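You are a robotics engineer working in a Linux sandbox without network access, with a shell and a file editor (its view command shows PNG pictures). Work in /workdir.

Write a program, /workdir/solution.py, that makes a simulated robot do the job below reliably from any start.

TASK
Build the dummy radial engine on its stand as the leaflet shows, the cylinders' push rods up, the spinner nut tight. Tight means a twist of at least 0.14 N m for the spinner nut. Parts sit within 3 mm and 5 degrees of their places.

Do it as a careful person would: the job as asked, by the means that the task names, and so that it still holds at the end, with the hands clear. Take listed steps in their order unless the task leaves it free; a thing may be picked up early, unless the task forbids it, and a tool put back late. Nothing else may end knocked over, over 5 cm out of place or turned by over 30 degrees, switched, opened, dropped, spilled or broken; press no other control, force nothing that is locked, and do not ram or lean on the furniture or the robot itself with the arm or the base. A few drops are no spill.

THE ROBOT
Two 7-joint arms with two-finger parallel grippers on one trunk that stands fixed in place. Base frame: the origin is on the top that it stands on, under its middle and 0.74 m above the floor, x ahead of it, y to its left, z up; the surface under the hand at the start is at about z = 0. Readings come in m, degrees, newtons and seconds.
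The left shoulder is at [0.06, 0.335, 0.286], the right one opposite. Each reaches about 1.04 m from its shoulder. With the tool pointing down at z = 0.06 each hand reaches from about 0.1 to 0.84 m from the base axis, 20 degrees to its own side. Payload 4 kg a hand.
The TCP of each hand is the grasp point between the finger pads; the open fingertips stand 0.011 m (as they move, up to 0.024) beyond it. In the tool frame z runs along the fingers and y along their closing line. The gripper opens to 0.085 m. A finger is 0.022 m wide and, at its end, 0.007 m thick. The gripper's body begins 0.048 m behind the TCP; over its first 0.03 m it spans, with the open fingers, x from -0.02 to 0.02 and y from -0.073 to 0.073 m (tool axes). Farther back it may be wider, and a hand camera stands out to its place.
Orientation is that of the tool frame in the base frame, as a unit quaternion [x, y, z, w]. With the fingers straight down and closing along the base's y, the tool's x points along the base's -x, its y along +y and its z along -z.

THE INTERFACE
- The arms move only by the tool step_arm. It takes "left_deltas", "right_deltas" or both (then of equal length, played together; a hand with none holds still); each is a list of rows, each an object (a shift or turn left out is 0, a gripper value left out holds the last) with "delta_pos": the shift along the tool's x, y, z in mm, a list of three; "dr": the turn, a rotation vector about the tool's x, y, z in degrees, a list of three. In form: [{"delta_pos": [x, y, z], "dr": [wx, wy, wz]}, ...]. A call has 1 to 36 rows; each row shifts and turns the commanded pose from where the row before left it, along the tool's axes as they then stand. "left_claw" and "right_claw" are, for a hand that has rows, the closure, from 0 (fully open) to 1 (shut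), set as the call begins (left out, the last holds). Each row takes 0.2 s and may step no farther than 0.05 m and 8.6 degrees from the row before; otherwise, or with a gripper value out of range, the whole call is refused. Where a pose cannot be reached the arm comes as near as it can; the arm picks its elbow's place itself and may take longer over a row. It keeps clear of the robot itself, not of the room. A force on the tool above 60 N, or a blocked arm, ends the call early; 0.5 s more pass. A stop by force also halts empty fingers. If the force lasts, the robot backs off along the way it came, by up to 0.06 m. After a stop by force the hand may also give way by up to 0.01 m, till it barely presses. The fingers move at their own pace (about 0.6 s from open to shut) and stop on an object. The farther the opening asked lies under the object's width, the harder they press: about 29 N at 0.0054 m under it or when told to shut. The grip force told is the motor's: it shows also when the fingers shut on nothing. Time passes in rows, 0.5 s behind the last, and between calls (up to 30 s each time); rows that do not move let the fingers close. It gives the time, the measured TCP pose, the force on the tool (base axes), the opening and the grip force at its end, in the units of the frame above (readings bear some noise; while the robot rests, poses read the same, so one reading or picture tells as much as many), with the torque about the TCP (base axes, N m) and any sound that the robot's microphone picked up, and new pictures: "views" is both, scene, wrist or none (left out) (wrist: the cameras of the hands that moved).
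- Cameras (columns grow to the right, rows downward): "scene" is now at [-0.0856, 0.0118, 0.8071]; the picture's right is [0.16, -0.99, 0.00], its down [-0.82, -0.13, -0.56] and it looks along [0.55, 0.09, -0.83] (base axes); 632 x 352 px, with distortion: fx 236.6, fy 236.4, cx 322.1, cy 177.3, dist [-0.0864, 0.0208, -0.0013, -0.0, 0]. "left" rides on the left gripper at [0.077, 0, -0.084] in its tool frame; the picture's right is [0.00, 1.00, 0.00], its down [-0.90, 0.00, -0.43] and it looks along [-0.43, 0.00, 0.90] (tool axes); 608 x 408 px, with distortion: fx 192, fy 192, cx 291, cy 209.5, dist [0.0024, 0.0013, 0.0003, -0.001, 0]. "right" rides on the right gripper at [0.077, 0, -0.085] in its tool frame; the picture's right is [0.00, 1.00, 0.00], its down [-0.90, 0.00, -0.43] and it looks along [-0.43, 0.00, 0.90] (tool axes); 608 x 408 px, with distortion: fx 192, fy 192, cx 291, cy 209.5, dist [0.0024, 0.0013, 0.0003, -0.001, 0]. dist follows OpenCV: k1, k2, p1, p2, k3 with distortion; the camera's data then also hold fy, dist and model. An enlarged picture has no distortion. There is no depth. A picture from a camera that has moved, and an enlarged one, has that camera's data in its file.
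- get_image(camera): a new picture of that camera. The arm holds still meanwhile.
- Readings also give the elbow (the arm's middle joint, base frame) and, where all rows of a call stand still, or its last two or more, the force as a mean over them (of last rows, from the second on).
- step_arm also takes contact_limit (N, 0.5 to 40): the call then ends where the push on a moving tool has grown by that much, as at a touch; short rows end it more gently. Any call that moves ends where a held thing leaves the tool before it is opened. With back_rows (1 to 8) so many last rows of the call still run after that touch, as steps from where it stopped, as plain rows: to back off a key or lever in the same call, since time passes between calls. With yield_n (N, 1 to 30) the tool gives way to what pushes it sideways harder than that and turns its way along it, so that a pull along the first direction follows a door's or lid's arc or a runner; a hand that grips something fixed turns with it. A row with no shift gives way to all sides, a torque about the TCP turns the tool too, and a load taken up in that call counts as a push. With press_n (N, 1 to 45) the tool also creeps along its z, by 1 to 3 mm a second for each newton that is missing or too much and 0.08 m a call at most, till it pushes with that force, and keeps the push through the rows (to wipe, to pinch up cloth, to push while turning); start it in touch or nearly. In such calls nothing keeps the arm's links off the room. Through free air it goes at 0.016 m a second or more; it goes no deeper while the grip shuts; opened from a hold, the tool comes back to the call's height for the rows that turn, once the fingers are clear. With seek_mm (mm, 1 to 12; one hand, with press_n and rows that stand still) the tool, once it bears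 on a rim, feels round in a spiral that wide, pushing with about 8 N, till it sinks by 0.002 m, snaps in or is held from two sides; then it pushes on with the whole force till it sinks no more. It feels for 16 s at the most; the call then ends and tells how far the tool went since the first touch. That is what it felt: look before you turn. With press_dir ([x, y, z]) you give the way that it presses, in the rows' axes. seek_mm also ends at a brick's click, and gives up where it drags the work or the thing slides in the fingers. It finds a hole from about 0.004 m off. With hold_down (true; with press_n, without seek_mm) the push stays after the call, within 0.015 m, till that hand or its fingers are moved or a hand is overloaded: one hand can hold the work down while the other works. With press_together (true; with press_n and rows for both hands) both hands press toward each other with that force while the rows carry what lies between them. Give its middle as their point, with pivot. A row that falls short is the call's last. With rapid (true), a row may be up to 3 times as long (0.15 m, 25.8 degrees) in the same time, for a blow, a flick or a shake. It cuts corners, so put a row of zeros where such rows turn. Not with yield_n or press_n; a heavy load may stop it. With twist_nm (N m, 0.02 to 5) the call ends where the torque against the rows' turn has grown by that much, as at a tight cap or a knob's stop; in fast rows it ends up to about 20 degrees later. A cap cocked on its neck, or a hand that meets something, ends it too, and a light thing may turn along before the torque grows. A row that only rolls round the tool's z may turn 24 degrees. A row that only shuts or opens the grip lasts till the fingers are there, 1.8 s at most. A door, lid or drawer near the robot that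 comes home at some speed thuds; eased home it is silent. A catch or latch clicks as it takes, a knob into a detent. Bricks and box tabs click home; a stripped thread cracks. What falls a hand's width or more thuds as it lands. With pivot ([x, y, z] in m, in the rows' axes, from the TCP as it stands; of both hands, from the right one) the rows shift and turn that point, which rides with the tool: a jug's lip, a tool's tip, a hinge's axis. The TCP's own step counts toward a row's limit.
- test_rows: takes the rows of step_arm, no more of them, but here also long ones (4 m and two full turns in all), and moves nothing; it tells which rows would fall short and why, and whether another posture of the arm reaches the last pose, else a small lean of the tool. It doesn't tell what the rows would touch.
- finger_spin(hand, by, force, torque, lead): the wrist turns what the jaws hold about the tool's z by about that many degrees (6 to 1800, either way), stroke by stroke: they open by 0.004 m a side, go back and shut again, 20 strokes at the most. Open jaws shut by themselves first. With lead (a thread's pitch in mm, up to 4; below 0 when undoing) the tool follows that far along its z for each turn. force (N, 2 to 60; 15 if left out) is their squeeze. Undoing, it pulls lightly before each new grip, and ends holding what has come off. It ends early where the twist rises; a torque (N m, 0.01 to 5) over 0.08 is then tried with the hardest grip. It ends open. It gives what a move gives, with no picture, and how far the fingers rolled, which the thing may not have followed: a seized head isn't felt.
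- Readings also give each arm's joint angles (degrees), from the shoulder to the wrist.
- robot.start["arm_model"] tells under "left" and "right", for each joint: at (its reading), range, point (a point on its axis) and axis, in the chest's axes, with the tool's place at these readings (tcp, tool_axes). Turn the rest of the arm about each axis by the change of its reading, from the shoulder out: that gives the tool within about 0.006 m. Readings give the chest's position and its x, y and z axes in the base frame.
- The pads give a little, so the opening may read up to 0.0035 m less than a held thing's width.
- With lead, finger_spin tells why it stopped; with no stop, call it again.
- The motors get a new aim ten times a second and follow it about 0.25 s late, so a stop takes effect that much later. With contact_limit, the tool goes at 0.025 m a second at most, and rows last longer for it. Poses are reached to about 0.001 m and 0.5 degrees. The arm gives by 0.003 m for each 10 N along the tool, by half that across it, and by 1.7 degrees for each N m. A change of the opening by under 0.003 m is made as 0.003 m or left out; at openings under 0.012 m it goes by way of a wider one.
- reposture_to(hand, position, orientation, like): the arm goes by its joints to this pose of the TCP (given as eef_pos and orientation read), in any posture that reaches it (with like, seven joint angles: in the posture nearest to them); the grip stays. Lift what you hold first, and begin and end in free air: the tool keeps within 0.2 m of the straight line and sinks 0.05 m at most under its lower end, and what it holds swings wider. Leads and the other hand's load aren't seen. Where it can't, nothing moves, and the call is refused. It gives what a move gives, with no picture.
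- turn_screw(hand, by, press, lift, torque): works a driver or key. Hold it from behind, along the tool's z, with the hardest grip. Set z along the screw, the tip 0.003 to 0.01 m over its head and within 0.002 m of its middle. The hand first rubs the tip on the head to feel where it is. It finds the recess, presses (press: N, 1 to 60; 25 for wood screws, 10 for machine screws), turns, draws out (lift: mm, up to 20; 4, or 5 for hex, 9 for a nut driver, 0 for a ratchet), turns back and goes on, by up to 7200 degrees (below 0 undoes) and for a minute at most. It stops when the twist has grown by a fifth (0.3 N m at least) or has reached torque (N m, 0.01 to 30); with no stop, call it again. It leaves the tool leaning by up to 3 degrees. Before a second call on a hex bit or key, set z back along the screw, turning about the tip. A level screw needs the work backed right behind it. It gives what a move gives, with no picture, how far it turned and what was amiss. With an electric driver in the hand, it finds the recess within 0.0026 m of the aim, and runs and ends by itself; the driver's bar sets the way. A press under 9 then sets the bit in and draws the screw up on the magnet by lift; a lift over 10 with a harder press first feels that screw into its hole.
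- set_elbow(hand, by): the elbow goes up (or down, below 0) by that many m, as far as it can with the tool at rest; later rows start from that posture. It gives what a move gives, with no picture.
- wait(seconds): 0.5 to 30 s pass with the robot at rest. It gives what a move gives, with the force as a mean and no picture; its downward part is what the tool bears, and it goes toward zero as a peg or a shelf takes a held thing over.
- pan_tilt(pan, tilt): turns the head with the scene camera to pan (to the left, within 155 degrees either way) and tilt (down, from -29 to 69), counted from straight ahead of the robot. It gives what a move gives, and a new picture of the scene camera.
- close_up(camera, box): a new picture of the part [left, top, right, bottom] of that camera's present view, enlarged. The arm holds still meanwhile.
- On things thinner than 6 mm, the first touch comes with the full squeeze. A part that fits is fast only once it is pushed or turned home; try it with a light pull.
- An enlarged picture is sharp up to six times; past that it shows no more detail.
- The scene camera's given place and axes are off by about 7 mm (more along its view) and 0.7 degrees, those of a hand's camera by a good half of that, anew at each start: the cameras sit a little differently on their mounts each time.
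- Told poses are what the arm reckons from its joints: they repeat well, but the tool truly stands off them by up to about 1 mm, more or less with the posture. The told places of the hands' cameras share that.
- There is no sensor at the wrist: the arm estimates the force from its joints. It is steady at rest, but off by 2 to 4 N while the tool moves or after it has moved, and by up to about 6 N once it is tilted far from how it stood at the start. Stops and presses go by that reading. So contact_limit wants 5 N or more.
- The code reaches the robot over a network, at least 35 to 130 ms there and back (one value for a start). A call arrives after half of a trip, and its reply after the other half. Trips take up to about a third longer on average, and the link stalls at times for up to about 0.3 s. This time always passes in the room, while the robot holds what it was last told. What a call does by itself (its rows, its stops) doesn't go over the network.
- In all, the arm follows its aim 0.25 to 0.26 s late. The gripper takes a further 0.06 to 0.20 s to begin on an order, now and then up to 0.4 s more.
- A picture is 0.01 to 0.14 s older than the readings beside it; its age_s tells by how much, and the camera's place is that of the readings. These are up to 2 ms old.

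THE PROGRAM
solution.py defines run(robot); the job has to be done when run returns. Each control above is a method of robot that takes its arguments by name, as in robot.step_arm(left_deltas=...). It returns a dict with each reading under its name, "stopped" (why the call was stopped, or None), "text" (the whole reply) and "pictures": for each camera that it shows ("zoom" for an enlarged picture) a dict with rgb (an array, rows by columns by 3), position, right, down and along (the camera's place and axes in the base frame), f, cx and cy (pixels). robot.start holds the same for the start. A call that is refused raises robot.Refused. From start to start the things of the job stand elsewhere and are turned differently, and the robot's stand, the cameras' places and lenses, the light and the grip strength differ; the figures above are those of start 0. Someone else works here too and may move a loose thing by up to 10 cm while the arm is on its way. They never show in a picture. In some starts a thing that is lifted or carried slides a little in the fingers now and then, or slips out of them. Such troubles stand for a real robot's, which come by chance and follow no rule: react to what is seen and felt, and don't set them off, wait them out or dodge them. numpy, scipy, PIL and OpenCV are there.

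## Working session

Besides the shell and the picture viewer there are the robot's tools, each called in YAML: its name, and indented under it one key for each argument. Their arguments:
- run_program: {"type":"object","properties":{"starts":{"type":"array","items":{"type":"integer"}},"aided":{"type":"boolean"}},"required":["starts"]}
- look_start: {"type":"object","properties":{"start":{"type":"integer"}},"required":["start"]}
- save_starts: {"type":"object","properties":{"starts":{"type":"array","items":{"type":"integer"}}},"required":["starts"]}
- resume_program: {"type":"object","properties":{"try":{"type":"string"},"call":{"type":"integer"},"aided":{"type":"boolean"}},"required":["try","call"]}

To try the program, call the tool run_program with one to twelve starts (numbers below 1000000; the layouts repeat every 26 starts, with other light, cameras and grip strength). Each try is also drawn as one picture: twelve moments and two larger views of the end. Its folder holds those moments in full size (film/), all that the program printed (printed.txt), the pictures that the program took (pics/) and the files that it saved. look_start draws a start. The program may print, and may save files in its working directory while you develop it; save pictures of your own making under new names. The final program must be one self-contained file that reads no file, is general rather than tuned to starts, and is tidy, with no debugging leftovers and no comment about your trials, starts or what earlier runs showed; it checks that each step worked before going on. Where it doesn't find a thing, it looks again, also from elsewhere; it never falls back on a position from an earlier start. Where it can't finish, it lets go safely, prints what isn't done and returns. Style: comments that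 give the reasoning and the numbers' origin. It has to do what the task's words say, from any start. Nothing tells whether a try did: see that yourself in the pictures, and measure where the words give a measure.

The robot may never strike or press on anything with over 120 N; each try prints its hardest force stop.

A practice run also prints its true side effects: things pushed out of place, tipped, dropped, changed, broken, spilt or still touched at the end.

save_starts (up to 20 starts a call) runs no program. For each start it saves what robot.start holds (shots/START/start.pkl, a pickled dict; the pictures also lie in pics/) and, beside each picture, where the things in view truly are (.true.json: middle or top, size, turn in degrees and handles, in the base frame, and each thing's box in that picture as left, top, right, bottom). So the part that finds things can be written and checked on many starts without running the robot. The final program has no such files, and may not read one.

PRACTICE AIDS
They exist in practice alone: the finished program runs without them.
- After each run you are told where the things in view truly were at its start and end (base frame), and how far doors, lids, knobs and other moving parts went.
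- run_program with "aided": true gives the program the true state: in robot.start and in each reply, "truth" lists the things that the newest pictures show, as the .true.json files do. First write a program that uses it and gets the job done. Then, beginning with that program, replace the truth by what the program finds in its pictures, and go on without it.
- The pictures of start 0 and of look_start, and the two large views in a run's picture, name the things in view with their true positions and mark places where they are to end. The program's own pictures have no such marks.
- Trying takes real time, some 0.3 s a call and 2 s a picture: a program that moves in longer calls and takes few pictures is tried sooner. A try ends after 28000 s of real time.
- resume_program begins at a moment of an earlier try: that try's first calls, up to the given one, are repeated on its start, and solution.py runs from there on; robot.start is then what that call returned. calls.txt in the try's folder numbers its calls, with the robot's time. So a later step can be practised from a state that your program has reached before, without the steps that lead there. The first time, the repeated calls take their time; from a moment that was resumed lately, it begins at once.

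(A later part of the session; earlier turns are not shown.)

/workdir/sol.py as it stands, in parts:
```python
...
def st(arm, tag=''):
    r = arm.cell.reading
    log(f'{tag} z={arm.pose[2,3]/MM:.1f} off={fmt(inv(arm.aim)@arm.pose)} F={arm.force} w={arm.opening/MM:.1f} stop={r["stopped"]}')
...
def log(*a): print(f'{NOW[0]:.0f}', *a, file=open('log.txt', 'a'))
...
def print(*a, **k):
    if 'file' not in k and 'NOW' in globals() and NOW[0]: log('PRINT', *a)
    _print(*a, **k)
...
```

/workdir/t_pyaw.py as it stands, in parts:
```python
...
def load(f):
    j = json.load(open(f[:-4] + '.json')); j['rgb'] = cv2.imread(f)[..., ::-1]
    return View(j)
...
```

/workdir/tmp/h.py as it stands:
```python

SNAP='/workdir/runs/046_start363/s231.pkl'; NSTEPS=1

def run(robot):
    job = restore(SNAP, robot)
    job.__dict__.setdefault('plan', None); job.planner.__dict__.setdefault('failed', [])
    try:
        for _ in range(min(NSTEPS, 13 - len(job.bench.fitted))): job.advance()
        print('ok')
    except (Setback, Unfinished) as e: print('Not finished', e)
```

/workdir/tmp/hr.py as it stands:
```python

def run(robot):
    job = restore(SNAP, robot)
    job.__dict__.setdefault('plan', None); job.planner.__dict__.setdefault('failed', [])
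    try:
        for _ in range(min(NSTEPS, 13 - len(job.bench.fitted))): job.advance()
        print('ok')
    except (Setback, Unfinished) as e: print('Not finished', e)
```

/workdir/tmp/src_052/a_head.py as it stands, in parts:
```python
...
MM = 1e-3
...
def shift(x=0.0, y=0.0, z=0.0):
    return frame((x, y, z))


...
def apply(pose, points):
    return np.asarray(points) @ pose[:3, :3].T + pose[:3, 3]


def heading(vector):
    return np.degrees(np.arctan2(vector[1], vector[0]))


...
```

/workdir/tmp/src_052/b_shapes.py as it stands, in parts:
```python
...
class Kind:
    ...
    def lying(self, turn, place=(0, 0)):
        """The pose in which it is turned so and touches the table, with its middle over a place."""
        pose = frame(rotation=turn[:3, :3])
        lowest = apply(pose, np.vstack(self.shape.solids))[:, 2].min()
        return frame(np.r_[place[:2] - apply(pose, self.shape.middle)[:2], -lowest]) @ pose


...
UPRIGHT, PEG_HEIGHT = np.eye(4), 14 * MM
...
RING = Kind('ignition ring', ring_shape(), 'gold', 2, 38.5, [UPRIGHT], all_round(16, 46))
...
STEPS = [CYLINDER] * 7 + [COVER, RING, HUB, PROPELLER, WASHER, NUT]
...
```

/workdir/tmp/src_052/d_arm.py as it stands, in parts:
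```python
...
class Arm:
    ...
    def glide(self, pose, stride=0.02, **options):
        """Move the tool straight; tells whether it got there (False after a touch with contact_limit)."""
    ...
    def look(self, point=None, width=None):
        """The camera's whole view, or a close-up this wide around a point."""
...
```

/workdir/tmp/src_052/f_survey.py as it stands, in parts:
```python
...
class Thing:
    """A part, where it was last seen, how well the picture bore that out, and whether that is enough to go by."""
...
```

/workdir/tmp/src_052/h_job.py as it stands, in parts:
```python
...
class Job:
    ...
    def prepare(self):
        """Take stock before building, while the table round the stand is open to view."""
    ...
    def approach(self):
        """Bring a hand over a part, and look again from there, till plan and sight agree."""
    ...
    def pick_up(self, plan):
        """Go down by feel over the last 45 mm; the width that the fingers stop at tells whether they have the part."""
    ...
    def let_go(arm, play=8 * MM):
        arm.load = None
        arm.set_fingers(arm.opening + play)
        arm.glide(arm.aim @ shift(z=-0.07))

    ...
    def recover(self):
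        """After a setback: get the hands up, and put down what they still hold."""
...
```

View /workdir/tmp/m.png

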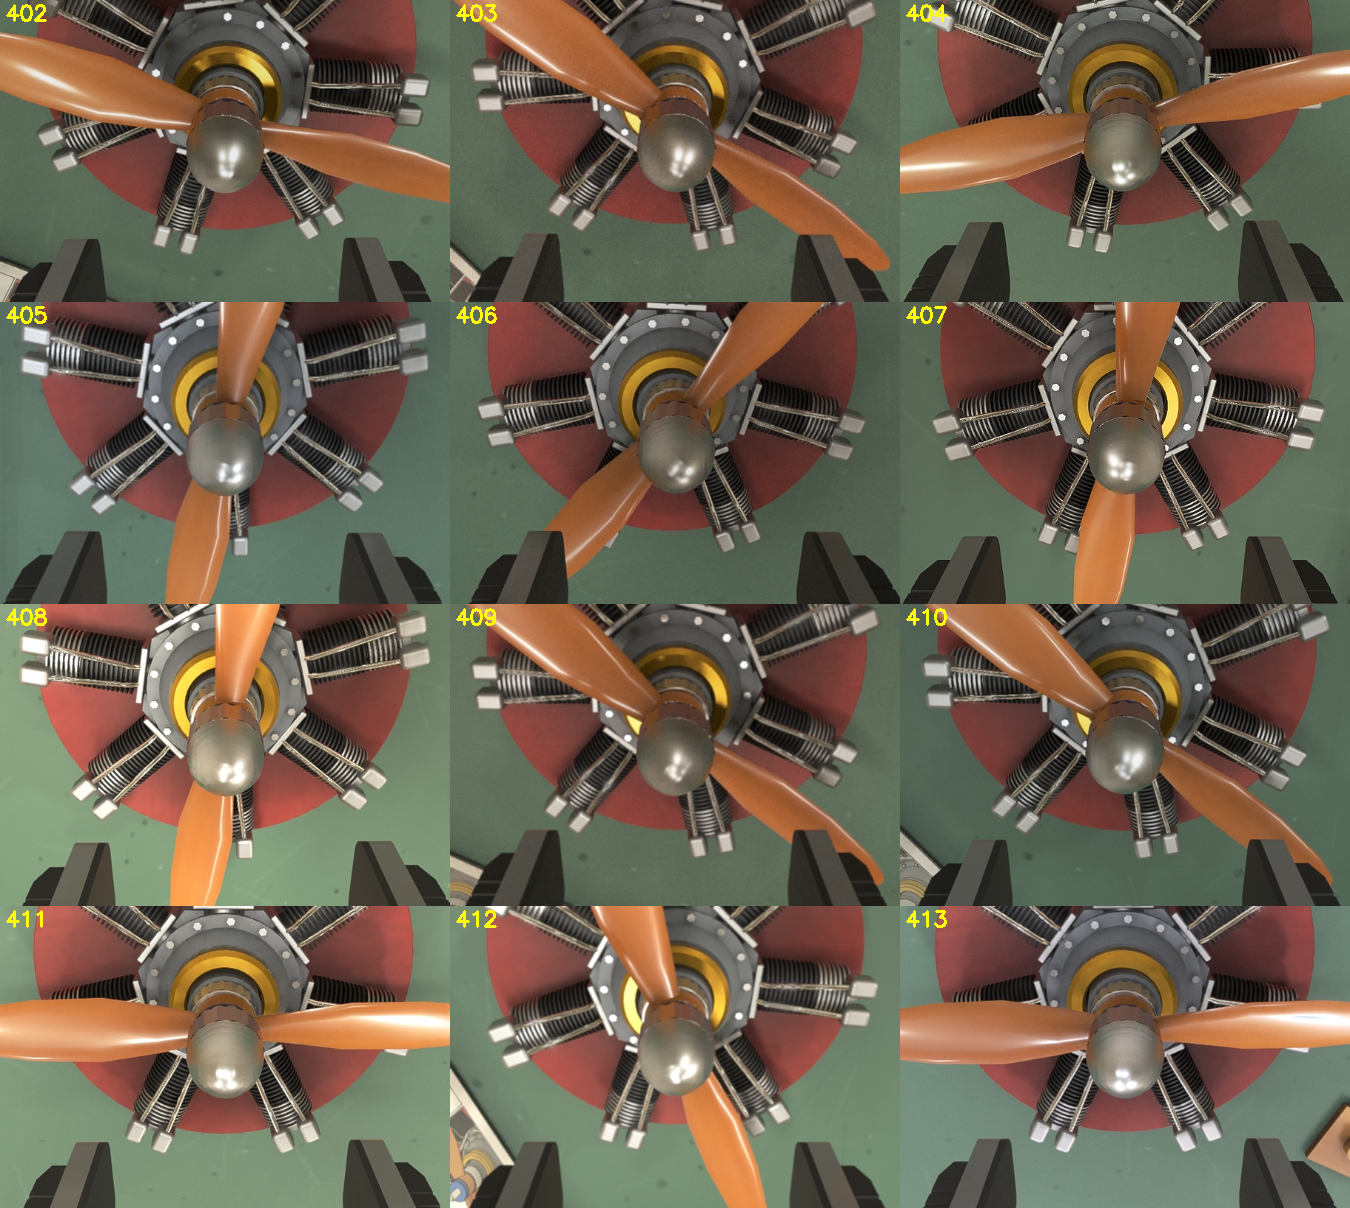

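```bash
cd /workdir; for r in 036 037 043 044 046 050 052; do echo == $r; grep -h "Setback" runs/${r}_start*/printed.txt | sed 's/.*Setback/Setback/' | sort | uniq -c; done; cat mpics.py; head -c 1500 runs/052_start410/calls.txt
```

```text
== 036
      1 Setback: the cover slipped out.
      3 Setback: the fingers missed the cylinder.
== 037
      1 Setback: the cylinder does not go on.
      4 Setback: the fingers missed the cylinder.
      1 Setback: the fingers missed the drive hub.
      1 Setback: the fingers missed the spinner nut.
      4 Setback: the spinner nut slipped out.
== 043
      1 Setback: the drive hub slipped out.
      4 Setback: the fingers missed the cylinder.
      1 Setback: the fingers missed the spinner nut.
      5 Setback: the spinner nut slipped out.
== 044
     16 Setback: something lies where the cylinder was to be put down.
      1 Setback: the cover slipped out.
      1 Setback: the cylinder does not go on.
      3 Setback: the cylinder slipped out.
      2 Setback: the drive hub slipped out.
      3 Setback: the fingers missed the cylinder.
      1 Setback: the fingers missed the drive hub.
      7 Setback: the spinner nut slipped out.
== 046
      4 Setback: the cylinder slipped out.
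      1 Setback: the drive hub slipped out.
      2 Setback: the fingers missed the cylinder.
      3 Setback: the spinner nut slipped out.
== 050
      2 Setback: the cover slipped out.
      2 Setback: the cylinder slipped out.
      1 Setback: the fingers missed the cover.
      2 Setback: the fingers missed the cylinder.
      1 Setback: the fingers missed the ignition ring.
      3 Setback: the fingers missed the washer.
      1 Setback: the ignition ring slipped out.
      2 Setback: the spinner nut slipped out.
      4 Setback: the washer slipped out.
== 052
      4 Setback: the fingers missed the cylinder.
      2 Setback: the fingers missed the ignition ring.
      1 Setback: the ignition ring slipped out.
      1 Setback: the spinner nut slipped out.
import sys, glob, cv2, numpy as np
r = sys.argv[1]; a, b = int(sys.argv[2]), int(sys.argv[3]); W = int(sys.argv[4]) if len(sys.argv) > 4 else 340
fs = [f for f in sorted(glob.glob(f'runs/{r}/pics/*.png')) if a <= int(f.split('/')[-1].split('_')[0]) <= b]
ims = []
for f in fs:
    im = cv2.resize(cv2.imread(f), (W, W * 2 // 3), interpolation=cv2.INTER_AREA); cv2.putText(im, f.split('/')[-1][:-4], (5, 16), 0, .5, (0, 255, 255), 1); ims.append(im)
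n = 1360 // W
while len(ims) % n: ims.append(0 * ims[0])
cv2.imwrite('tmp/m.png', np.vstack([np.hstack(ims[i:i + n]) for i in range(0, len(ims), n)]))
1 1.2 s pan_tilt
2 3.3 s pan_tilt
3 10.3 s reposture_to
4 15.2 s reposture_to
5 15.2 s close_up
6 17.0 s reposture_to
7 26.2 s reposture_to
8 26.3 s close_up
9 33.6 s reposture_to
10 33.7 s close_up
11 47.0 s reposture_to
12 47.1 s close_up
13 50.2 s reposture_to
14 50.3 s close_up
15 54.6 s reposture_to
16 54.7 s close_up
17 60.0 s reposture_to
18 60.1 s get_image
19 61.8 s reposture_to
20 61.9 s get_image
21 62.1 s close_up
22 63.5 s close_up
23 64.4 s close_up
24 66.6 s close_up
25 70.8 s close_up
26 73.2 s close_up
27 74.6 s close_up
28 76.0 s close_up
29 76.4 s close_up
30 81.6 s reposture_to
31 81.7 s get_image
32 82.0 s close_up
33 87.8 s reposture_to
34 87.9 s get_image
35 88.1 s close_up
36 89.8 s close_up
37 93.7 s close_up
38 104.2 s reposture_to
39 105.4 s step_arm
40 105.5 s get_image
41 105.7 s close_up
42 108.7 s step_arm
43 111.1 s step_arm
44 112.3 s step_arm
45 113.7 s step_arm
46 116.2 s reposture_to
47 118.0 s step_arm
48 118.0 s close_up
49 119.5 s step_arm
50 120.2 s step_arm
51 121.0 s step_arm
52 121.8 s step_arm
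53 123.0 s step_arm
54 123.8 s step_arm
55 125.2 s step_arm
56 126.6 s step_arm
57 126.7 s close_up
58 128.0 s step_arm
59 130.7 s reposture_to
60 134.5 s reposture_to
61 135.7 s reposture_to
62 136.7 s step_arm
63 136.8 s get_image
64 137.0 s close_up
65 140.1 s step_arm
66 142.5 s step_arm
67 143.7 s step_arm
68 145.1 s step_arm
69 146.4 s reposture_to
70 148.4 s reposture_to
71 150.2 s step_arm
72 150.3 s close_up
73 151.8 s step_arm
74 152
```

```bash
cd /workdir && cat src/g_plan.py
```

```text
# ---------------------------------------------------------------- choosing how to hold a part

class Grasp:
    """The tool's pose on a part, with the closing line level and the fingers leaning about it.

    For righting, the part is turned a quarter about the closing line before it is set down; the
    fingers then lean the other way. rest is the turn in which it is set down; depth is how far
    the fingertips reach past the grip's point.
    """

    def __init__(self, thing, grip, lean, righting):
        point, line, self.span = grip
        kind, pose, line = thing.kind, thing.pose, thing.pose[:3, :3] @ line
        facing = about('z', heading(line) - 90)
        local = inv(pose) @ frame(apply(pose, point)) @ facing @ FINGERS_DOWN @ about('y', lean)
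        rolls = [facing @ about('y', roll) @ inv(facing) @ pose for roll in ([90, -90] if righting else [0, 9, -9])]
        if righting:
            rest = max(rolls, key=lambda turned: turned[2, 2] - (turned @ local)[2, 2] / 2)
        else:                   # a nut on its side is laid on its dome; else it would tip there and roll
            rest = min(rolls, key=lambda turned: turned[2, 2]) if kind is NUT and -0.1 < pose[2, 2] < 0.1 else pose
        self.rights = rest[2, 2] > 0.95
        self.rest = kind.lying(about('z', heading(rest[:3, 0])) if self.rights else rest)
        depth, self.leans = np.inf, []
        for end in [pose] if thing.upright else [pose, self.rest]:
            # The fingertips' corners, 11 mm aside, stay 1.8 mm over the table; for the thin washer they brush it.
            tool, floor = end @ local, -0.5 * MM if kind is WASHER else 1.8 * MM
            if end[2, 2] > 0.95:
                floor = max(floor, end[2, 3] + kind.floor)
            depth = min(depth, (tool[2, 3] - 11 * MM * abs(tool[2, 0]) - floor) / max(-tool[2, 2], 0.1))
            self.leans.append(np.degrees(np.arctan2(tool[2, 0], -tool[2, 2])))
        self.depth, self.tool = depth, local @ shift(z=depth - fingertip(self.span))
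        covered = not thing.upright or point[2] - depth / np.cos(lean * DEG) < kind.shape.top - 2.5 * MM
        stable = any(rest[2, :3] @ other[2, :3] > 0.97 for other in kind.rests)
        useful = not righting or stable and rest[2, 2] > pose[2, 2] + 0.7
        self.possible = covered and useful and abs(line[2]) < 0.17 and np.abs(self.leans).max() < 62


@cache
def hand_at(opening):
    return hand_shape(opening)


def clearance(tool, opening, points):
    """The least distance between the hand and some points, up to 20 mm."""
    local = apply(inv(tool), points)
    local = local[(np.abs(local - [0.027, 0, -0.088]) < [0.093, 0.1, 0.132]).all(1)]      # near the hand's bounds
    return hand_at(opening).gap(local).min(initial=0.02) if len(local) else 0.02


CARRY_HEIGHT = 0.19         # a part's height when it arrives over the engine: clear of the shaft
NUT_START = 150             # degrees that the nut is turned under a light push, so that its thread catches


class Plan:
    """Which arm takes which thing, how, and whether only to fetch it to a better place.

    grasp: None if the thing is dragged under the shut fingertips; opening: that of the fingers
    before they close; way: the tool's poses for picking it up or dragging it; goal: the part's
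    pose at the end and the tool's way there and back.
    """

    def __init__(self, cost, arm, thing, grasp, opening, fetch, points):
        self.cost, self.arm, self.thing, self.grasp, self.opening = cost, arm, thing, grasp, opening
        self.fetch, self.points = fetch, points
        self.way = self.goal = None


class Planner:
    """The arm nearer to the stand builds. Parts that it cannot take as it needs them are first
    fetched, by either arm, to a free spot."""

    def __init__(self, bench):
        self.bench, self.room, self.arms = bench, bench.room, bench.cell.arms
        self.builder = min(self.arms, key=lambda arm: self.room.from_stand(arm.chain.points[1]))
        self.failed = []            # plans that have failed since the last part was fitted

    # ---- where to

    def seats(self, kind):
        """The poses that the next part of a kind may take."""
        stand = self.room.stand
        if kind is CYLINDER:
            slots = [stand @ about('z', k * 360 / 7) @ shift(32.5 * MM, 0, kind.seat) for k in range(7)]
            return [slot for slot in slots if all(norm(slot - part.pose) > 0.1 for part in self.bench.fitted)]
        # The leaflet shows the propeller square to the stand's middle line.
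        turns = (90, 270) if kind is PROPELLER else range(0, 360, 30)
        return [stand @ about('z', turn) @ shift(z=kind.seat) for turn in turns]

    def way_to_seat(self, plan):
        kind, grasp = plan.thing.kind, plan.grasp
        picked = plan.thing.pose @ grasp.tool
        for seat in sorted(self.seats(kind), key=lambda seat: heading_change(picked, seat @ grasp.tool)):
            home = seat @ grasp.tool
            end = home @ about('z', NUT_START + 20) if kind is NUT else home
            way = [shift(z=CARRY_HEIGHT - seat[2, 3]) @ home, home, end, end @ shift(z=-0.07)]
            if (clearance(shift(z=4 * MM) @ home, grasp.span + 8 * MM, plan.points) > 0
                    and len(self.builder.postures_for(way))):
                return seat, way
        return None

    def free_spots(self, thing, points):
        """Bare places before the leaflet and in the builder's reach, the nearest and roomiest first."""
        room = self.room
        spots = np.mgrid[-0.3:0.8:0.03, -0.9:0.9:0.03, 0:1].reshape(3, -1).T
        reach, to_stand = norm((spots - self.builder.chain.points[1])[:, :2], axis=1), room.from_stand(spots)
        spots = spots[(reach > 0.29) & (reach < 0.69) & (to_stand > 0.18) & (to_stand < 0.52)
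                      & (room.inside_table(spots) > 0.06) & (room.gap(spots + 0.1 * UP) > 0.11)
                      & (apply(inv(room.leaflet), spots)[:, 1] > -0.02)]
        awkward = np.abs(norm((spots - self.builder.chain.points[1])[:, :2], axis=1) - 0.475)
        taken = np.vstack([points, *(outline for _, outline in self.bench.strangers)])
        spare = KDTree(taken[:, :2]).query(spots[:, :2])[0] - min(thing.kind.shape.radius, 0.05)
        cost = (norm(spots - thing.middle, axis=1) - 5 * np.minimum(spare, 0.05) + 4 * np.maximum(awkward, 0.145)
                - 2 * np.minimum(room.inside_table(spots), 0.2) - 4 * np.minimum(room.gap(spots + 0.1 * UP), 0.17))
        good = (spare > 0.025) & (norm(spots - thing.middle, axis=1) > 0.04 * thing.upright)
        return spots[good][np.argsort(cost[good])]

    def is_handy(self, thing, points):
        """Whether the builder could take a part with upright fingers or, if it is not upright, could right it."""
        if not thing.upright:
            plans = self.options(thing, points, only_righting=True)
            return self.best(plan for plan in plans if plan.arm is self.builder) is not None
        tools = (thing.pose @ Grasp(thing, grip, 0, False).tool for grip in thing.kind.grips[::3])
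        return any(len(self.builder.postures_for([shift(z=0.08) @ tool, tool])) for tool in tools)

    def way_to_spot(self, plan):
        kind, grasp, points = plan.thing.kind, plan.grasp, plan.points
        spots, looks_ahead = self.free_spots(plan.thing, points), 0
        for some in spots[:6], spots[6::8]:
            for place, turn in product(some, (0, 45, -45, 90, -90, 135, -135, 180)):
                pose = kind.lying(about('z', turn) @ grasp.rest, place)
                tool, centres = pose @ grasp.tool, [(apply(pose, centre), radius) for centre, radius in kind.balls]
                way = [shift(z=0.1) @ tool, tool, tool @ shift(z=-0.07)]
                if (all(norm(points - centre, axis=1).min() > radius + 0.015 and self.room.inside_table(centre) > 0.03
                        for centre, radius in centres)
                        and clearance(tool, grasp.span + 12 * MM, points) > 8 * MM and len(plan.arm.postures_for(way))):
                    if self.is_handy(Thing(kind, pose, 2), points):
                        return pose, way
                    if (looks_ahead := looks_ahead + 1) > 24 and not grasp.rights:
                        return None
        return None

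    # ---- where from

    def stays_clear(self, way, opening, points):
        fingers = np.vstack(hand_at(opening).solids[:2])
        return all(clearance(pose, opening, points) > 0 and self.room.gap(apply(pose, fingers)).min() > 0
                   for a, b in zip(way, way[1:]) for pose in between(a, b, 0.015, 15))

    def way_to_pick(self, plan):
        """In along the fingers from as near as the air is free, and out straight up.

        From under the plate's rim the part is first drawn outward, just clear of the table.
        """
        thing, grasp = plan.thing, plan.grasp
        tool, half = thing.pose @ grasp.tool, grasp.span / 2 / MM + 13
        low = np.vstack([apply(thing.pose, thing.kind.shape.cloud),
                         apply(tool, box((-11, 11), (-half, half), (fingertip(grasp.span) / MM,)))])
        innermost = low[self.room.from_stand(low).argmin()]
        outward, radius = (innermost - self.room.stand[:3, 3]) * [1, 1, 0], self.room.from_stand(innermost)
        under = PLATE_RADIUS + 8 * MM - radius
        out = [tool]
        if under > 0 and innermost[2] < PLATE_HEIGHT:
            out += [shift(z=3 * MM) @ tool, frame(3 * MM * UP + 1.3 * under * outward / radius) @ tool]
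        for height in 0.08, 0.14:
            way = [tool @ shift(z=-height), *out, shift(z=height) @ out[-1]]
            if (len(plan.arm.postures_for(way)) and self.stays_clear(way[:2], plan.opening, plan.points)
                    and self.stays_clear(way[1:], grasp.span, plan.points)):
                return way
        return None

    def reluctance(self, arm, tool):
        """The cost of calling the second arm, of moving the hand, and of trying again what has failed."""
        failures = sum(plan.arm is arm and norm((plan.way[1] - tool)[:3, 3]) < 0.03
                       and heading_change(plan.way[1], tool) < 40 for plan in self.failed)
        there = any(arm.is_near(tool @ shift(z=-height)) for height in (0.08, 0.14))
        moving = 12 + 70 * (arm is not self.builder) + heading_change(arm.pose, tool) / 30
        return 25 * failures + moving * (not there)

    def options(self, thing, points, only_righting=False):
        """Plans, still without their ways, for all grasps that keep the hand off the neighbours."""
        kind, near = thing.kind, points[norm(points - thing.middle, axis=1) < 0.3]
        rightings = [False] if thing.upright else [True] if only_righting else [True, False]
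        for (rank, grip), lean, righting in product(enumerate(kind.grips + kind.spare_grips),
                                                    (0, 15, -15, 30, -30, 45, -45, 60), rightings):
            grasp = Grasp(thing, grip, lean, righting)
            if not grasp.possible:
                continue
            tool = thing.pose @ grasp.tool
            room, play = max((min(clearance(tool, grasp.span + play, near), 6 * MM) + play / 4, play)
                             for play in (16 * MM, 8 * MM))
            if room < play / 4 + 1 * MM:
                continue
            # Costs are in degrees of lean. Upright fingers are best and a low camera is worst;
            # then come room for the fingers, the kind's first grip, and a part that is plainly seen.
            cost = max(max(lean, -1.5 * lean) for lean in grasp.leans) + 6 * (10 - room / MM)
            cost += (norm(grip[0] - kind.grips[0][0]) + abs(grip[2] - kind.grips[0][2])) / MM / 2
            cost += 30 * max(0.0, 1.8 - thing.merit) + 120 * (not thing.upright and not righting)
            if kind is NUT and rank >= len(kind.grips):     # its dome squirts out of a shallow grip
                cost += 40 * max(0.0, 8 - grasp.depth / MM)
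            # The nut is turned about the tool's axis; a low camera sees a cylinder end on and misjudges it.
            suits = {NUT: lean == 0, CYLINDER: -15 <= lean <= 30}.get(kind, True)
            direct = kind is self.bench.due and thing.upright and rank < len(kind.grips) and suits
            for arm in self.arms:
                extra = self.reluctance(arm, tool)
                for fetch in (True, False) if direct and arm is self.builder else (True,):
                    yield Plan(cost + extra + 60 * fetch, arm, thing, grasp, grasp.span + play, fetch, points)

    def best(self, plans):
        """The cheapest of some plans that the arms can carry out; None if there is none."""
        for plan in sorted(plans, key=lambda plan: plan.cost):
            plan.way = self.way_to_pick(plan)
            plan.goal = plan.way and (self.way_to_spot(plan) if plan.fetch else self.way_to_seat(plan))
            if plan.goal:
                return plan
        return None

    def drag(self, thing):
        """A plan to draw a flat part into the open, where the fingers have room to take it.

        This is the only way for a propeller whose hub is hemmed in: its twisted blades roll over in a grip.
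        """
        kind, points = thing.kind, self.bench.obstacles(but=thing)
        if kind not in (PROPELLER, HUB) or not thing.upright:
            return None
        others, body = KDTree(points), apply(thing.pose, kind.shape.cloud)
        outward = heading(thing.middle - self.room.stand[:3, 3])
        for distance, aside in product((0.04, 0.055, 0.07, 0.09, 0.12), (0, 25, -25, 50, -50, 75, -75, 110, -110, 180)):
            step = distance * about('z', outward + aside)[:3, 0]
            moved = Thing(kind, frame(step) @ thing.pose, 2)
            swept = others.query(body + np.linspace(0, step, 12)[:, None])[0].min(1)
            if (self.room.from_stand(moved.middle) < 0.16 or self.room.inside_table(moved.middle) < 0.04
                    or swept.min() < min(swept[0], 6 * MM)
                    or not any(map(self.way_to_pick, self.options(moved, points)))):
                continue
            top = frame(apply(thing.pose, [0, 0, kind.shape.top + fingertip(0)]))
            touches = [(arm, top @ about('z', outward + turn) @ shift(x=off * MM) @ FINGERS_DOWN, off)
                       for arm, off, turn in product(self.arms, (0, 4, 8), (0, 30, -30, 60, -60, 90, -90, 180))]
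            for arm, touch, _ in sorted(touches, key=lambda item: self.reluctance(*item[:2]) + item[2]):
                way = [shift(z=0.08) @ touch, touch, frame(step) @ touch, frame(step + 0.08 * UP) @ touch]
                if (clearance(touch, 0, points) > 2 * MM and self.stays_clear(way, 0, points)
                        and len(arm.postures_for(way))):
                    plan = Plan(0, arm, thing, None, 0, True, points)
                    plan.way, plan.goal = way, (moved.pose, way)
                    return plan
        return None

    def plan(self, things):
        return (self.best(plan for thing in things for plan in self.options(thing, self.bench.obstacles(but=thing)))
                or next(filter(None, map(self.drag, things)), None))

    def clear_rim(self):
        """A plan for a part that hugs the plate, where the growing engine would shut it in."""
        if self.bench.due is not CYLINDER or len(self.failed) > 5:
            return None
        return self.plan([thing for thing in self.bench.things
                          if thing.sure and self.room.from_stand(thing.middle) < 0.135])

    def make_room(self):
        """A plan to take a neighbour away from a due part that no hand can get at."""
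        due = [apply(thing.pose, thing.kind.shape.middle) for thing in self.bench.loose(self.bench.due)]
        others = [thing for thing in self.bench.things if thing.sure and thing.kind is not self.bench.due]
        return self.plan([thing for thing in others if due
                          and thing.kind.shape.gap(apply(inv(thing.pose), due)).min() < 0.06])
```

```bash
cd /workdir && for s in 402 404 407 412 409 410; do echo $s $(grep -n wait runs/052_start$s/calls.txt | tr '\n' ';'); done; ls runs/052_start402/pics | head -40 | tr '\n' ' '
```

```text
402 276:276 493.6 s wait;569:569 1179.5 s wait;
404 138:138 304.1 s wait;416:416 948.0 s wait;
407 126:126 236.7 s wait;434:434 906.2 s wait;
412 60:60 140.7 s wait;400:400 879.6 s wait;
409 404:404 696.4 s wait;510:510 1069.5 s wait;
410 292:292 519.9 s wait;305:305 539.0 s wait;318:318 558.9 s wait;478:478 1005.6 s wait;
000_left.json 000_left.png 000_right.json 000_right.png 000_scene.json 000_scene.png 001_scene.json 001_scene.png 002_scene.json 002_scene.png 006_zoom.json 006_zoom.png 011_zoom.json 011_zoom.png 014_zoom.json 014_zoom.png 017_zoom.json 017_zoom.png 019_zoom.json 019_zoom.png 022_zoom.json 022_zoom.png 025_right.json 025_right.png 027_right.json 027_right.png 028_zoom.json 028_zoom.png 029_zoom.json 029_zoom.png 031_zoom.json 031_zoom.png 032_zoom.json 032_zoom.png 033_zoom.json 033_zoom.png 035_zoom.json 035_zoom.png 036_zoom.json 036_zoom.png 
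```

```bash
cd /workdir && sed -n '262,286p' runs/052_start402/calls.txt | tr '\n' ';'; echo; sed -n '280,335p' runs/052_start410/calls.txt | tr '\n' ';'; echo; python - <<'E'
import glob,json
for r in ('402','410'):
    out=[]
    for f in sorted(glob.glob(f'runs/052_start{r}/pics/*.json')):
        d=json.load(open(f)); out.append((f.split('/')[-1][:-5], d.get('t')))
    print(r, list(d.keys())); print([o[0] for o in out])
E
```

```text
262 461.1 s step_arm;263 461.2 s close_up;264 463.6 s step_arm;265 464.9 s step_arm;266 465.9 s step_arm;267 467.3 s step_arm;268 469.1 s reposture_to;269 482.2 s reposture_to;270 483.6 s step_arm;271 483.7 s get_image;272 483.9 s close_up;273 486.9 s step_arm;274 489.4 s step_arm;275 491.1 s step_arm;276 493.6 s wait;277 494.9 s step_arm;278 496.5 s step_arm;279 499.7 s reposture_to;280 499.8 s get_image;281 500.1 s close_up;282 505.9 s reposture_to;283 506.9 s step_arm;284 507.0 s get_image;285 507.3 s close_up;286 509.9 s step_arm;
280 500.9 s step_arm;281 502.3 s step_arm;282 502.4 s close_up;283 503.5 s step_arm;284 508.6 s reposture_to;285 509.8 s step_arm;286 509.9 s get_image;287 510.1 s close_up;288 511.9 s step_arm;289 514.3 s step_arm;290 516.1 s step_arm;291 517.3 s step_arm;292 519.9 s wait;293 521.0 s step_arm;294 522.8 s step_arm;295 524.4 s reposture_to;296 524.5 s get_image;297 524.7 s close_up;298 528.0 s reposture_to;299 529.2 s step_arm;300 529.3 s get_image;301 529.5 s close_up;302 531.8 s step_arm;303 534.2 s step_arm;304 536.4 s step_arm;305 539.0 s wait;306 540.8 s step_arm;307 542.6 s step_arm;308 544.4 s reposture_to;309 544.5 s get_image;310 544.7 s close_up;311 549.1 s reposture_to;312 550.3 s step_arm;313 550.4 s get_image;314 550.6 s close_up;315 552.3 s step_arm;316 554.7 s step_arm;317 556.3 s step_arm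;318 558.9 s wait;319 560.6 s step_arm;320 562.2 s step_arm;321 564.3 s reposture_to;322 564.4 s get_image;323 564.6 s close_up;324 567.4 s reposture_to;325 568.4 s step_arm;326 568.5 s get_image;327 568.7 s close_up;328 570.2 s step_arm;329 572.6 s step_arm;330 574.3 s step_arm;331 575.7 s step_arm;332 580.3 s reposture_to;333 581.5 s step_arm;334 581.6 s close_up;335 583.0 s step_arm;
402 ['position', 'right', 'down', 'along', 'f', 'cx', 'cy', 'fy', 'dist', 'model', 'age_s']
['000_left', '000_right', '000_scene', '001_scene', '002_scene', '006_zoom', '011_zoom', '014_zoom', '017_zoom', '019_zoom', '022_zoom', '025_right', '027_right', '028_zoom', '029_zoom', '031_zoom', '032_zoom', '033_zoom', '035_zoom', '036_zoom', '038_zoom', '039_zoom', '040_zoom', '043_right', '044_zoom', '045_zoom', '046_zoom', '049_right', '050_zoom', '051_zoom', '054_right', '055_zoom', '056_zoom', '059_scene', '060_zoom', '061_scene', '062_zoom', '064_right', '065_zoom', '072_right', '073_zoom', '083_zoom', '093_right', '094_zoom', '106_zoom', '113_right', '114_zoom', '119_right', '120_zoom', '130_zoom', '140_zoom', '146_right', '147_zoom', '157_zoom', '166_zoom', '172_right', '173_zoom', '181_zoom', '191_zoom', '195_right', '196_zoom', '206_zoom', '216_zoom', '222_right', '223_zoom', '233_zoom', '243_zoom', '249_right', '250_zoom', '251_zoom', '259_zoom', '267_right', '268_zoom', '278_zoom', '287_zoom', '291_right', '292_zoom', '301_zoom', '310_right', '311_zoom', '319_right', '320_zoom', '323_right', '324_zoom', '334_zoom', '343_zoom', '348_right', '349_zoom', '356_zoom', '364_zoom', '369_right', '370_zoom', '378_zoom', '384_zoom', '389_right', '390_zoom', '398_zoom', '403_zoom', '409_right', '410_zoom', '418_zoom', '425_right', '426_zoom', '431_right', '432_zoom', '439_zoom', '446_zoom', '451_right',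 '454_right', '455_zoom', '460_right', '461_zoom', '462_zoom', '463_zoom', '464_zoom', '465_zoom', '466_zoom', '470_scene', '471_zoom', '472_scene', '473_zoom', '474_zoom', '476_right', '477_zoom', '483_right', '486_right', '487_zoom', '491_right', '492_zoom', '493_zoom', '494_zoom', '495_zoom', '496_zoom', '497_zoom', '502_scene', '503_zoom', '504_scene', '505_zoom', '506_zoom', '508_right', '509_zoom', '515_right', '518_right', '519_zoom', '522_right', '523_zoom', '524_zoom', '525_zoom', '526_zoom', '527_zoom', '528_zoom', '533_scene', '534_zoom', '535_scene', '536_zoom', '537_zoom', '539_right', '540_zoom', '543_right', '544_zoom', '551_zoom', '557_right', '558_zoom', '564_right', '565_zoom', '566_zoom', '576_zoom', '584_right', '585_zoom', '594_zoom', '605_right', '615_right', '619_zoom', '621_right']
410 ['position', 'right', 'down', 'along', 'f', 'cx', 'cy', 'fy', 'dist', 'model', 'age_s']
['000_left', '000_right', '000_scene', '001_scene', '002_scene', '006_zoom', '011_zoom', '014_zoom', '017_zoom', '019_zoom', '022_zoom', '025_right', '027_right', '028_zoom', '029_zoom', '030_zoom', '031_zoom', '033_zoom', '034_zoom', '036_zoom', '037_zoom', '038_zoom', '041_right', '042_zoom', '045_right', '046_zoom', '047_zoom', '048_zoom', '053_right', '054_zoom', '063_zoom', '073_zoom', '080_right', '081_zoom', '091_zoom', '101_zoom', '108_right', '109_zoom', '120_zoom', '130_zoom', '138_right', '139_zoom', '147_zoom', '155_right', '156_zoom', '165_zoom', '174_zoom', '179_right', '180_zoom', '188_zoom', '196_right', '197_zoom', '198_zoom', '205_zoom', '215_zoom', '219_right', '220_zoom', '228_zoom', '237_right', '238_zoom', '247_zoom', '257_zoom', '263_right', '264_zoom', '273_zoom', '281_right', '282_zoom', '290_zoom', '300_zoom', '304_right', '305_zoom', '313_zoom', '321_zoom',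 '325_right', '326_zoom', '336_right', '337_zoom', '340_right', '341_zoom', '349_right', '350_zoom', '354_right', '355_zoom', '363_right', '364_zoom', '367_right', '368_zoom', '376_zoom', '381_zoom', '386_right', '387_zoom', '395_zoom', '403_zoom', '408_right', '409_zoom', '417_zoom', '423_right', '431_right', '432_zoom', '436_right', '437_zoom', '445_zoom', '450_zoom', '454_right', '455_zoom', '462_zoom', '468_right', '469_zoom', '473_right', '474_zoom', '481_zoom', '490_right', '491_zoom', '500_zoom', '511_right', '521_right', '525_zoom', '527_right']
```

```bash
cd /workdir && python mpics.py 052_start410 325 376 && cp tmp/m.png tmp/m1.png && python mpics.py 052_start402 310 324 450
```

```text
(no output)
```

View /workdir/tmp/m1.png

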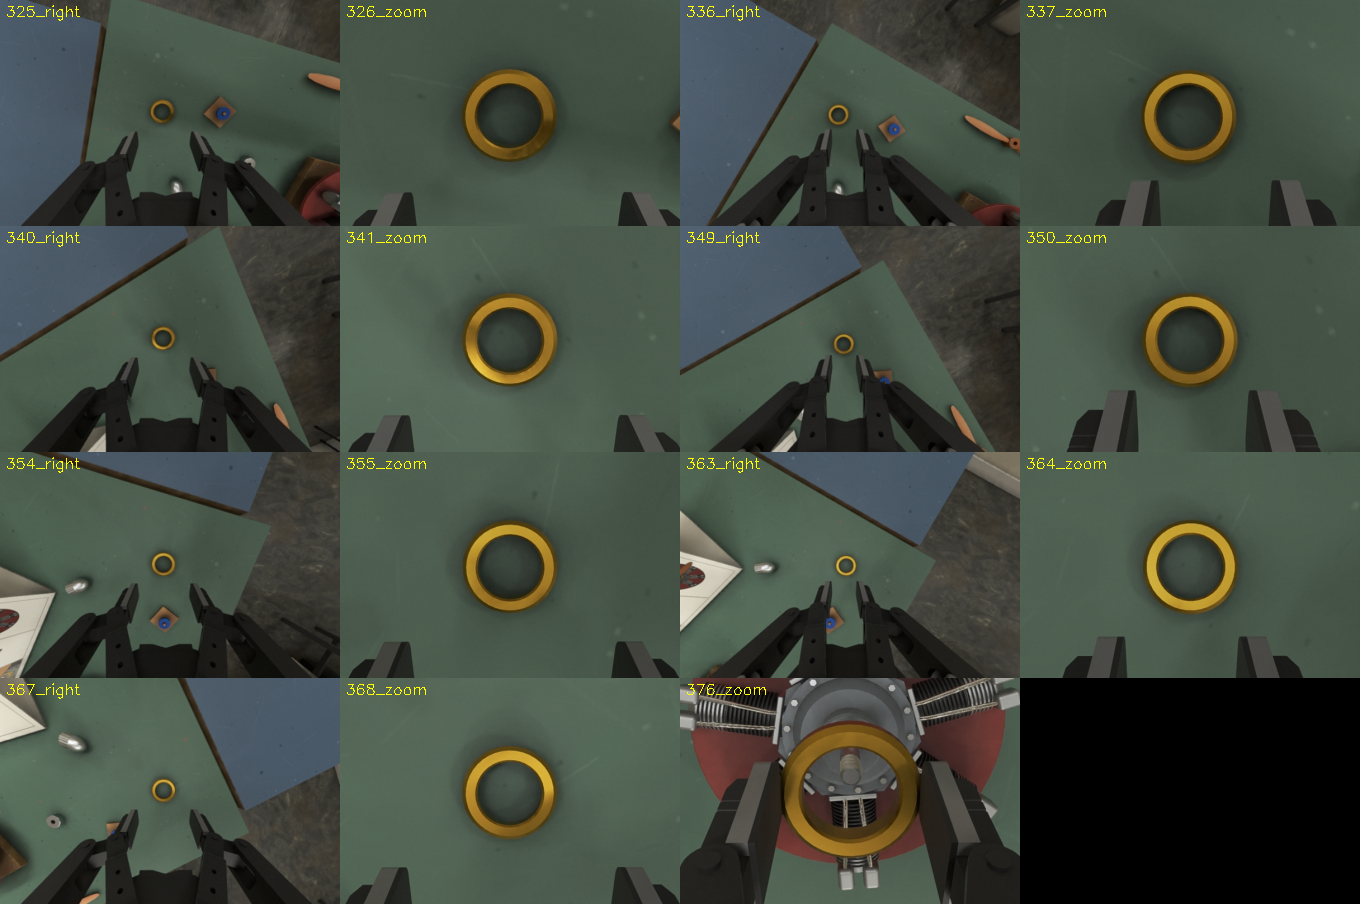

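View /workdir/tmp/m.png

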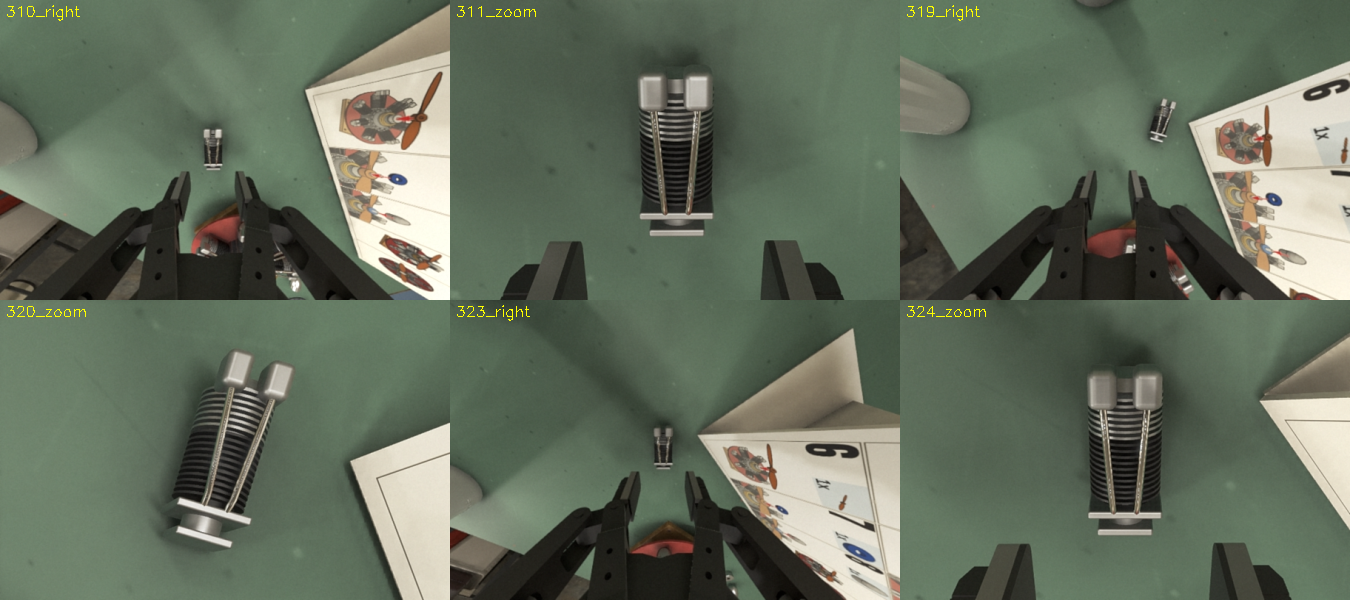

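```bash
cd /workdir && cat build.sh rs.sh lg.sh; ls src tmp/*.py; grep -n "def st\b\|def st(" -A8 src/*.py dev*.py | head -40; grep -h "PLAN ignition\|shut z" runs/050_start*/log.txt 2>/dev/null | grep -A1 "PLAN ignition" | cut -c1-170 | head -70
```

```text
#!/bin/bash
# usage: build.sh            -> dev build (logs)
#        build.sh hook.py    -> dev build + hook
#        build.sh final      -> final
cat src/*.py dev_common.py > sol.py
if [ "$1" = final ]; then cat src/*.py | grep -v '# DEV$' > solution.py; else cat src/*.py dev_common.py $1 > solution.py; fi
#!/bin/bash
# rs.sh RUN call nsteps : build a resume hook
(echo; echo "SNAP='/workdir/runs/$1/s$(printf %03d $2).pkl'; NSTEPS=$3"; cat tmp/hr.py; [ -n "$4" ] && cat $4) > tmp/h.py; ./build.sh tmp/h.py
#!/bin/bash
# lg.sh run from to
awk -v a=${2:-0} -v b=${3:-99999} '$1>=a && $1<=b' runs/$1/log.txt | sed -E "s/\('//g; s/', /:/g; s/\),//g; s/\)\]/]/; s/  +/ /g; s/stop=stopped in row.*/stop=touch/; s/truth //; s/\[ /[/g" | cut -c1-${W:-190}
tmp/a.py
tmp/b.py
tmp/e1.py
tmp/e2.py
tmp/e3.py
tmp/final_036.py
tmp/final_043.py
tmp/final_052.py
tmp/grips.py
tmp/gripstats.py
tmp/h.py
tmp/h383.py
tmp/hlow.py
tmp/hr.py
tmp/hw.py
tmp/lay.py
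tmp/lint.py
tmp/mont.py
tmp/q.py
tmp/rep358.py
tmp/sh.py
tmp/slips.py
tmp/sol_before.py
tmp/t.py
tmp/t2.py
tmp/t22.py
tmp/t_leaf.py
tmp/t_leaf2.py
tmp/t_ring.py
tmp/t_yaw.py
tmp/t_yaw2.py
tmp/top.py
tmp/turn.py
tmp/turn2.py
tmp/v1.py
tmp/x.py

src:
a_head.py
b_shapes.py
c_view.py
d_arm.py
e_cell.py
f_survey.py
g_plan.py
h_job.py
dev_common.py:16:def st(arm, tag=''):
dev_common.py-17-    r = arm.cell.reading
dev_common.py-18-    log(f'{tag} z={arm.pose[2,3]/MM:.1f} off={fmt(inv(arm.aim)@arm.pose)} F={arm.force} w={arm.opening/MM:.1f} stop={r["stopped"]}')
dev_common.py-19-def room1():
dev_common.py-20-    return Room(shift(.4506, .2067, .043) @ about('z', -90), shift(.474, -.072, 0) @ about('z', 7) @ shift(y=.0965),
dev_common.py-21-                about('z', 180), [(-1.2, -0.44), (0.3, 0.45)])
dev_common.py-22-def log(*a): print(f'{NOW[0]:.0f}', *a, file=open('log.txt', 'a'))
dev_common.py-23-NOW = [0]; TRUTH = []
dev_common.py-24-MOUNT0 = frame((.077, 0, -.085), Rotation.from_matrix(np.array([[0, 1, 0], [-.9026, 0, -.4305], [-.4305, 0, .9026]]).T).as_matrix())
382 PLAN ignition ring left [0.631 0.525 0.005] span 46 leans [0.] open 62 cost 15  
407 shut z=24.5 off=[[ 0.34  0.05 -0.63] [-0.15  0.06 -0.03]] F=[-0.9  0.3  1.4] w=44.8 stop=None
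--
383 PLAN ignition ring left [0.306 0.114 0.005] span 46 leans [-0.] open 62 cost 12  
396 shut z=23.7 off=[[ 0.56 -0.04  0.1 ] [-0.09  0.07 -0.21]] F=[ 2.2 -1.2 -1.5] w=44.8 stop=None
--
695 PLAN ignition ring left [0.766 0.41  0.005] span 46 leans [15.] open 62 cost 28  
708 shut z=26.6 off=[[ 0.34 -0.01 -0.56] [-0.01  0.05  0.21]] F=[-1.2  1.2 -0.1] w=45.2 stop=None
719 PLAN ignition ring left [0.768 0.413 0.005] span 46 leans [15.] open 62 cost 29  
733 shut z=25.8 off=[[-0.02 -0.11  0.17] [-0.21  0.17 -0.14]] F=[ 0.3 -1.3 -0.7] w=46.0 stop=None
--
476 PLAN ignition ring left [0.056 0.191 0.005] span 46 leans [30.] open 62 cost 45  
489 shut z=26.4 off=[[ 0.2  -0.24  0.16] [-0.26  0.09  0.14]] F=[ 0.8  0.4 -1.3] w=45.4 stop=None
--
523 PLAN ignition ring left [0.068 0.229 0.005] span 46 leans [45.] open 62 cost 58  
530 PLAN ignition ring left [0.068 0.228 0.005] span 46 leans [30.] open 62 cost 43  
554 shut z=26.5 off=[[ 0.51 -0.21  0.25] [-0.11 -0.   -0.2 ]] F=[0.8 0.7 0.8] w=44.9 stop=None
--
453 PLAN ignition ring left [-0.033  0.155  0.005] span 46 leans [15.] open 62 cost 32  
475 shut z=26.0 off=[[0.5  0.25 0.09] [-0.   -0.05  0.05]] F=[-1.6 -1.  -1.2] w=44.9 stop=None
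--
428 PLAN ignition ring left [0.328 0.116 0.005] span 46 leans [0.] open 62 cost 13  
439 shut z=24.2 off=[[ 0.16  0.31 -0.32] [ 0.  0. -0.]] F=[0.3 0.5 1.4] w=45.2 stop=None
--
501 PLAN ignition ring left [0.069 0.238 0.005] span 46 leans [45.] open 62 cost 60  
518 shut z=25.0 off=[[-0.21  0.24  0.11] [-0.14  0.07 -0.15]] F=[-1.2  0.1 -1.1] w=45.8 stop=None
--
505 PLAN ignition ring left [-0.038  0.285  0.005] span 46 leans [30.] open 62 cost 44  
520 shut z=26.3 off=[[-0.06  0.01  0.08] [-0.02  0.24 -0.15]] F=[ 2.4  0.2 -0.2] w=44.4 stop=None
--
513 PLAN ignition ring left [-0.05   0.322  0.005] span 46 leans [30.] open 62 cost 44  
539 shut z=27.1 off=[[ 0.13 -0.68 -0.68] [-0.06  0.05 -0.14]] F=[ 2.5  3.1 -0.1] w=46.1 stop=None
--
399 PLAN ignition ring left [0.015 0.169 0.005] span 46 leans [30.] open 62 cost 42  
413 shut z=26.5 off=[[0.35 0.41 0.08] [-0.03  0.24  0.05]] F=[ 1.7  1.4 -0.6] w=45.9 stop=None
--
409 PLAN ignition ring left [0.281 0.28  0.005] span 46 leans [15.] open 62 cost 27  
422 shut z=26.5 off=[[ 0.06  0.24 -0.57] [ 0.08 -0.15  0.09]] F=[-0.6 -0.5  3.5] w=0.0 stop=None
429 PLAN ignition ring left [0.295 0.359 0.005] span 46 leans [15.] open 62 cost 29  
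440 shut z=26.0 off=[[ 0.08 -0.2  -0.04] [-0.15 -0.13 -0.22]] F=[-0.9  0.   0.6] w=45.6 stop=None
```

```bash
cd /workdir && cat > tmp/hring.py <<'E'

STEPS[:] = [RING] + [k for k in STEPS if k is not RING]
def build(self):
    self.prepare()
    self.planner.clear_rim = lambda: None
    for n in range(14):
        try:
            if self.upset: self.recover()
            plan = self.approach(); arm = plan.arm
            log('GRIP', n, np.round(plan.grasp.leans), 'depth', round(plan.grasp.depth / MM, 1), 'heading', round(heading(plan.way[1][:3, 0])), 'q', np.degrees(arm.posture).round())
            self.planner.failed.append(plan)
            try:
                self.pick_up(plan)
            finally:
                st(arm, 'after pick')
                arm.look(apply(arm.aim @ inv(plan.grasp.tool), RING.shape.middle), .11)
            plan.goal = plan.thing.pose, [plan.way[-1], plan.way[1], plan.way[0]]
            arm.glide(shift(z=.006) @ plan.way[1]); arm.glide(shift(z=-.001) @ plan.way[1], contact_limit=5); self.let_go(arm, .012)
            self.bench.things.append(Thing(RING, plan.thing.pose, 2))
        except Setback as e:
            print('Setback', e); self.upset = True
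            if isinstance(e, Slip): self.bench.things.append(Thing(RING, RING.lying(UPRIGHT, e.place), sure=False))
Job.build = build
E
./build.sh tmp/hring.py
```

```text
(no output)
```

run_program:
  starts: [410]
  aided: true

```text
start 410: the program ran to its end; ended at 435 s after 250 calls; force stops 0; side effects: none; picture: runs/053_start410/film.png
truly, at the start (base frame, m): finned cylinder middle [0.21, -0.041, 0.015], turned 153.0 degrees; finned cylinder middle [-0.026, -0.197, 0.015], turned -94.0 degrees; finned cylinder middle [0.255, -0.174, 0.015], turned 91.0 degrees; finned cylinder middle [0.103, -0.166, 0.015], turned -178.0 degrees; finned cylinder middle [0.255, -0.318, 0.015], turned 158.0 degrees; finned cylinder middle [0.367, -0.297, 0.015], turned -30.0 degrees; finned cylinder middle [0.179, -0.247, 0.015], turned 112.0 degrees; crankcase cover middle [0.584, -0.101, 0.015], turned -8.0 degrees; ignition ring middle [0.785, -0.232, 0.005], turned -127.0 degrees; drive hub middle [0.586, -0.176, 0.006], turned 65.0 degrees; wooden propeller middle [0.438, -0.365, 0.006], turned 0.0 degrees; propeller washer middle [0.678, -0.261, 0.016], turned -25.0 degrees; spinner nut middle [0.713, -0.085, 0.013], turned -46.0 degrees; leaflet middle [0.499, 0.109, 0.133], turned -14.0 degrees
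truly, at the end (base frame, m): finned cylinder middle [0.21, -0.041, 0.015], turned 153.0 degrees; finned cylinder middle [-0.026, -0.197, 0.015], turned -94.0 degrees; finned cylinder middle [0.255, -0.174, 0.015], turned 91.0 degrees; finned cylinder middle [0.103, -0.166, 0.015], turned -178.0 degrees; finned cylinder middle [0.255, -0.318, 0.015], turned 158.0 degrees; finned cylinder middle [0.367, -0.297, 0.015], turned -30.0 degrees; finned cylinder middle [0.179, -0.247, 0.015], turned 112.0 degrees; crankcase cover middle [0.584, -0.101, 0.015], turned -8.0 degrees; ignition ring middle [0.776, -0.233, 0.005], turned -120.0 degrees; drive hub middle [0.586, -0.176, 0.006], turned 65.0 degrees; wooden propeller middle [0.438, -0.365, 0.006], turned 0.0 degrees; propeller washer middle [0.678, -0.261, 0.016], turned -25.0 degrees; spinner nut middle [0.713, -0.085, 0.013], turned -46.0 degrees
Setback the ignition ring slipped out
Setback the fingers missed the ignition ring
Setback the fingers missed the ignition ring
Setback the ignition ring slipped out
The engine is built and its nut is tight.
```

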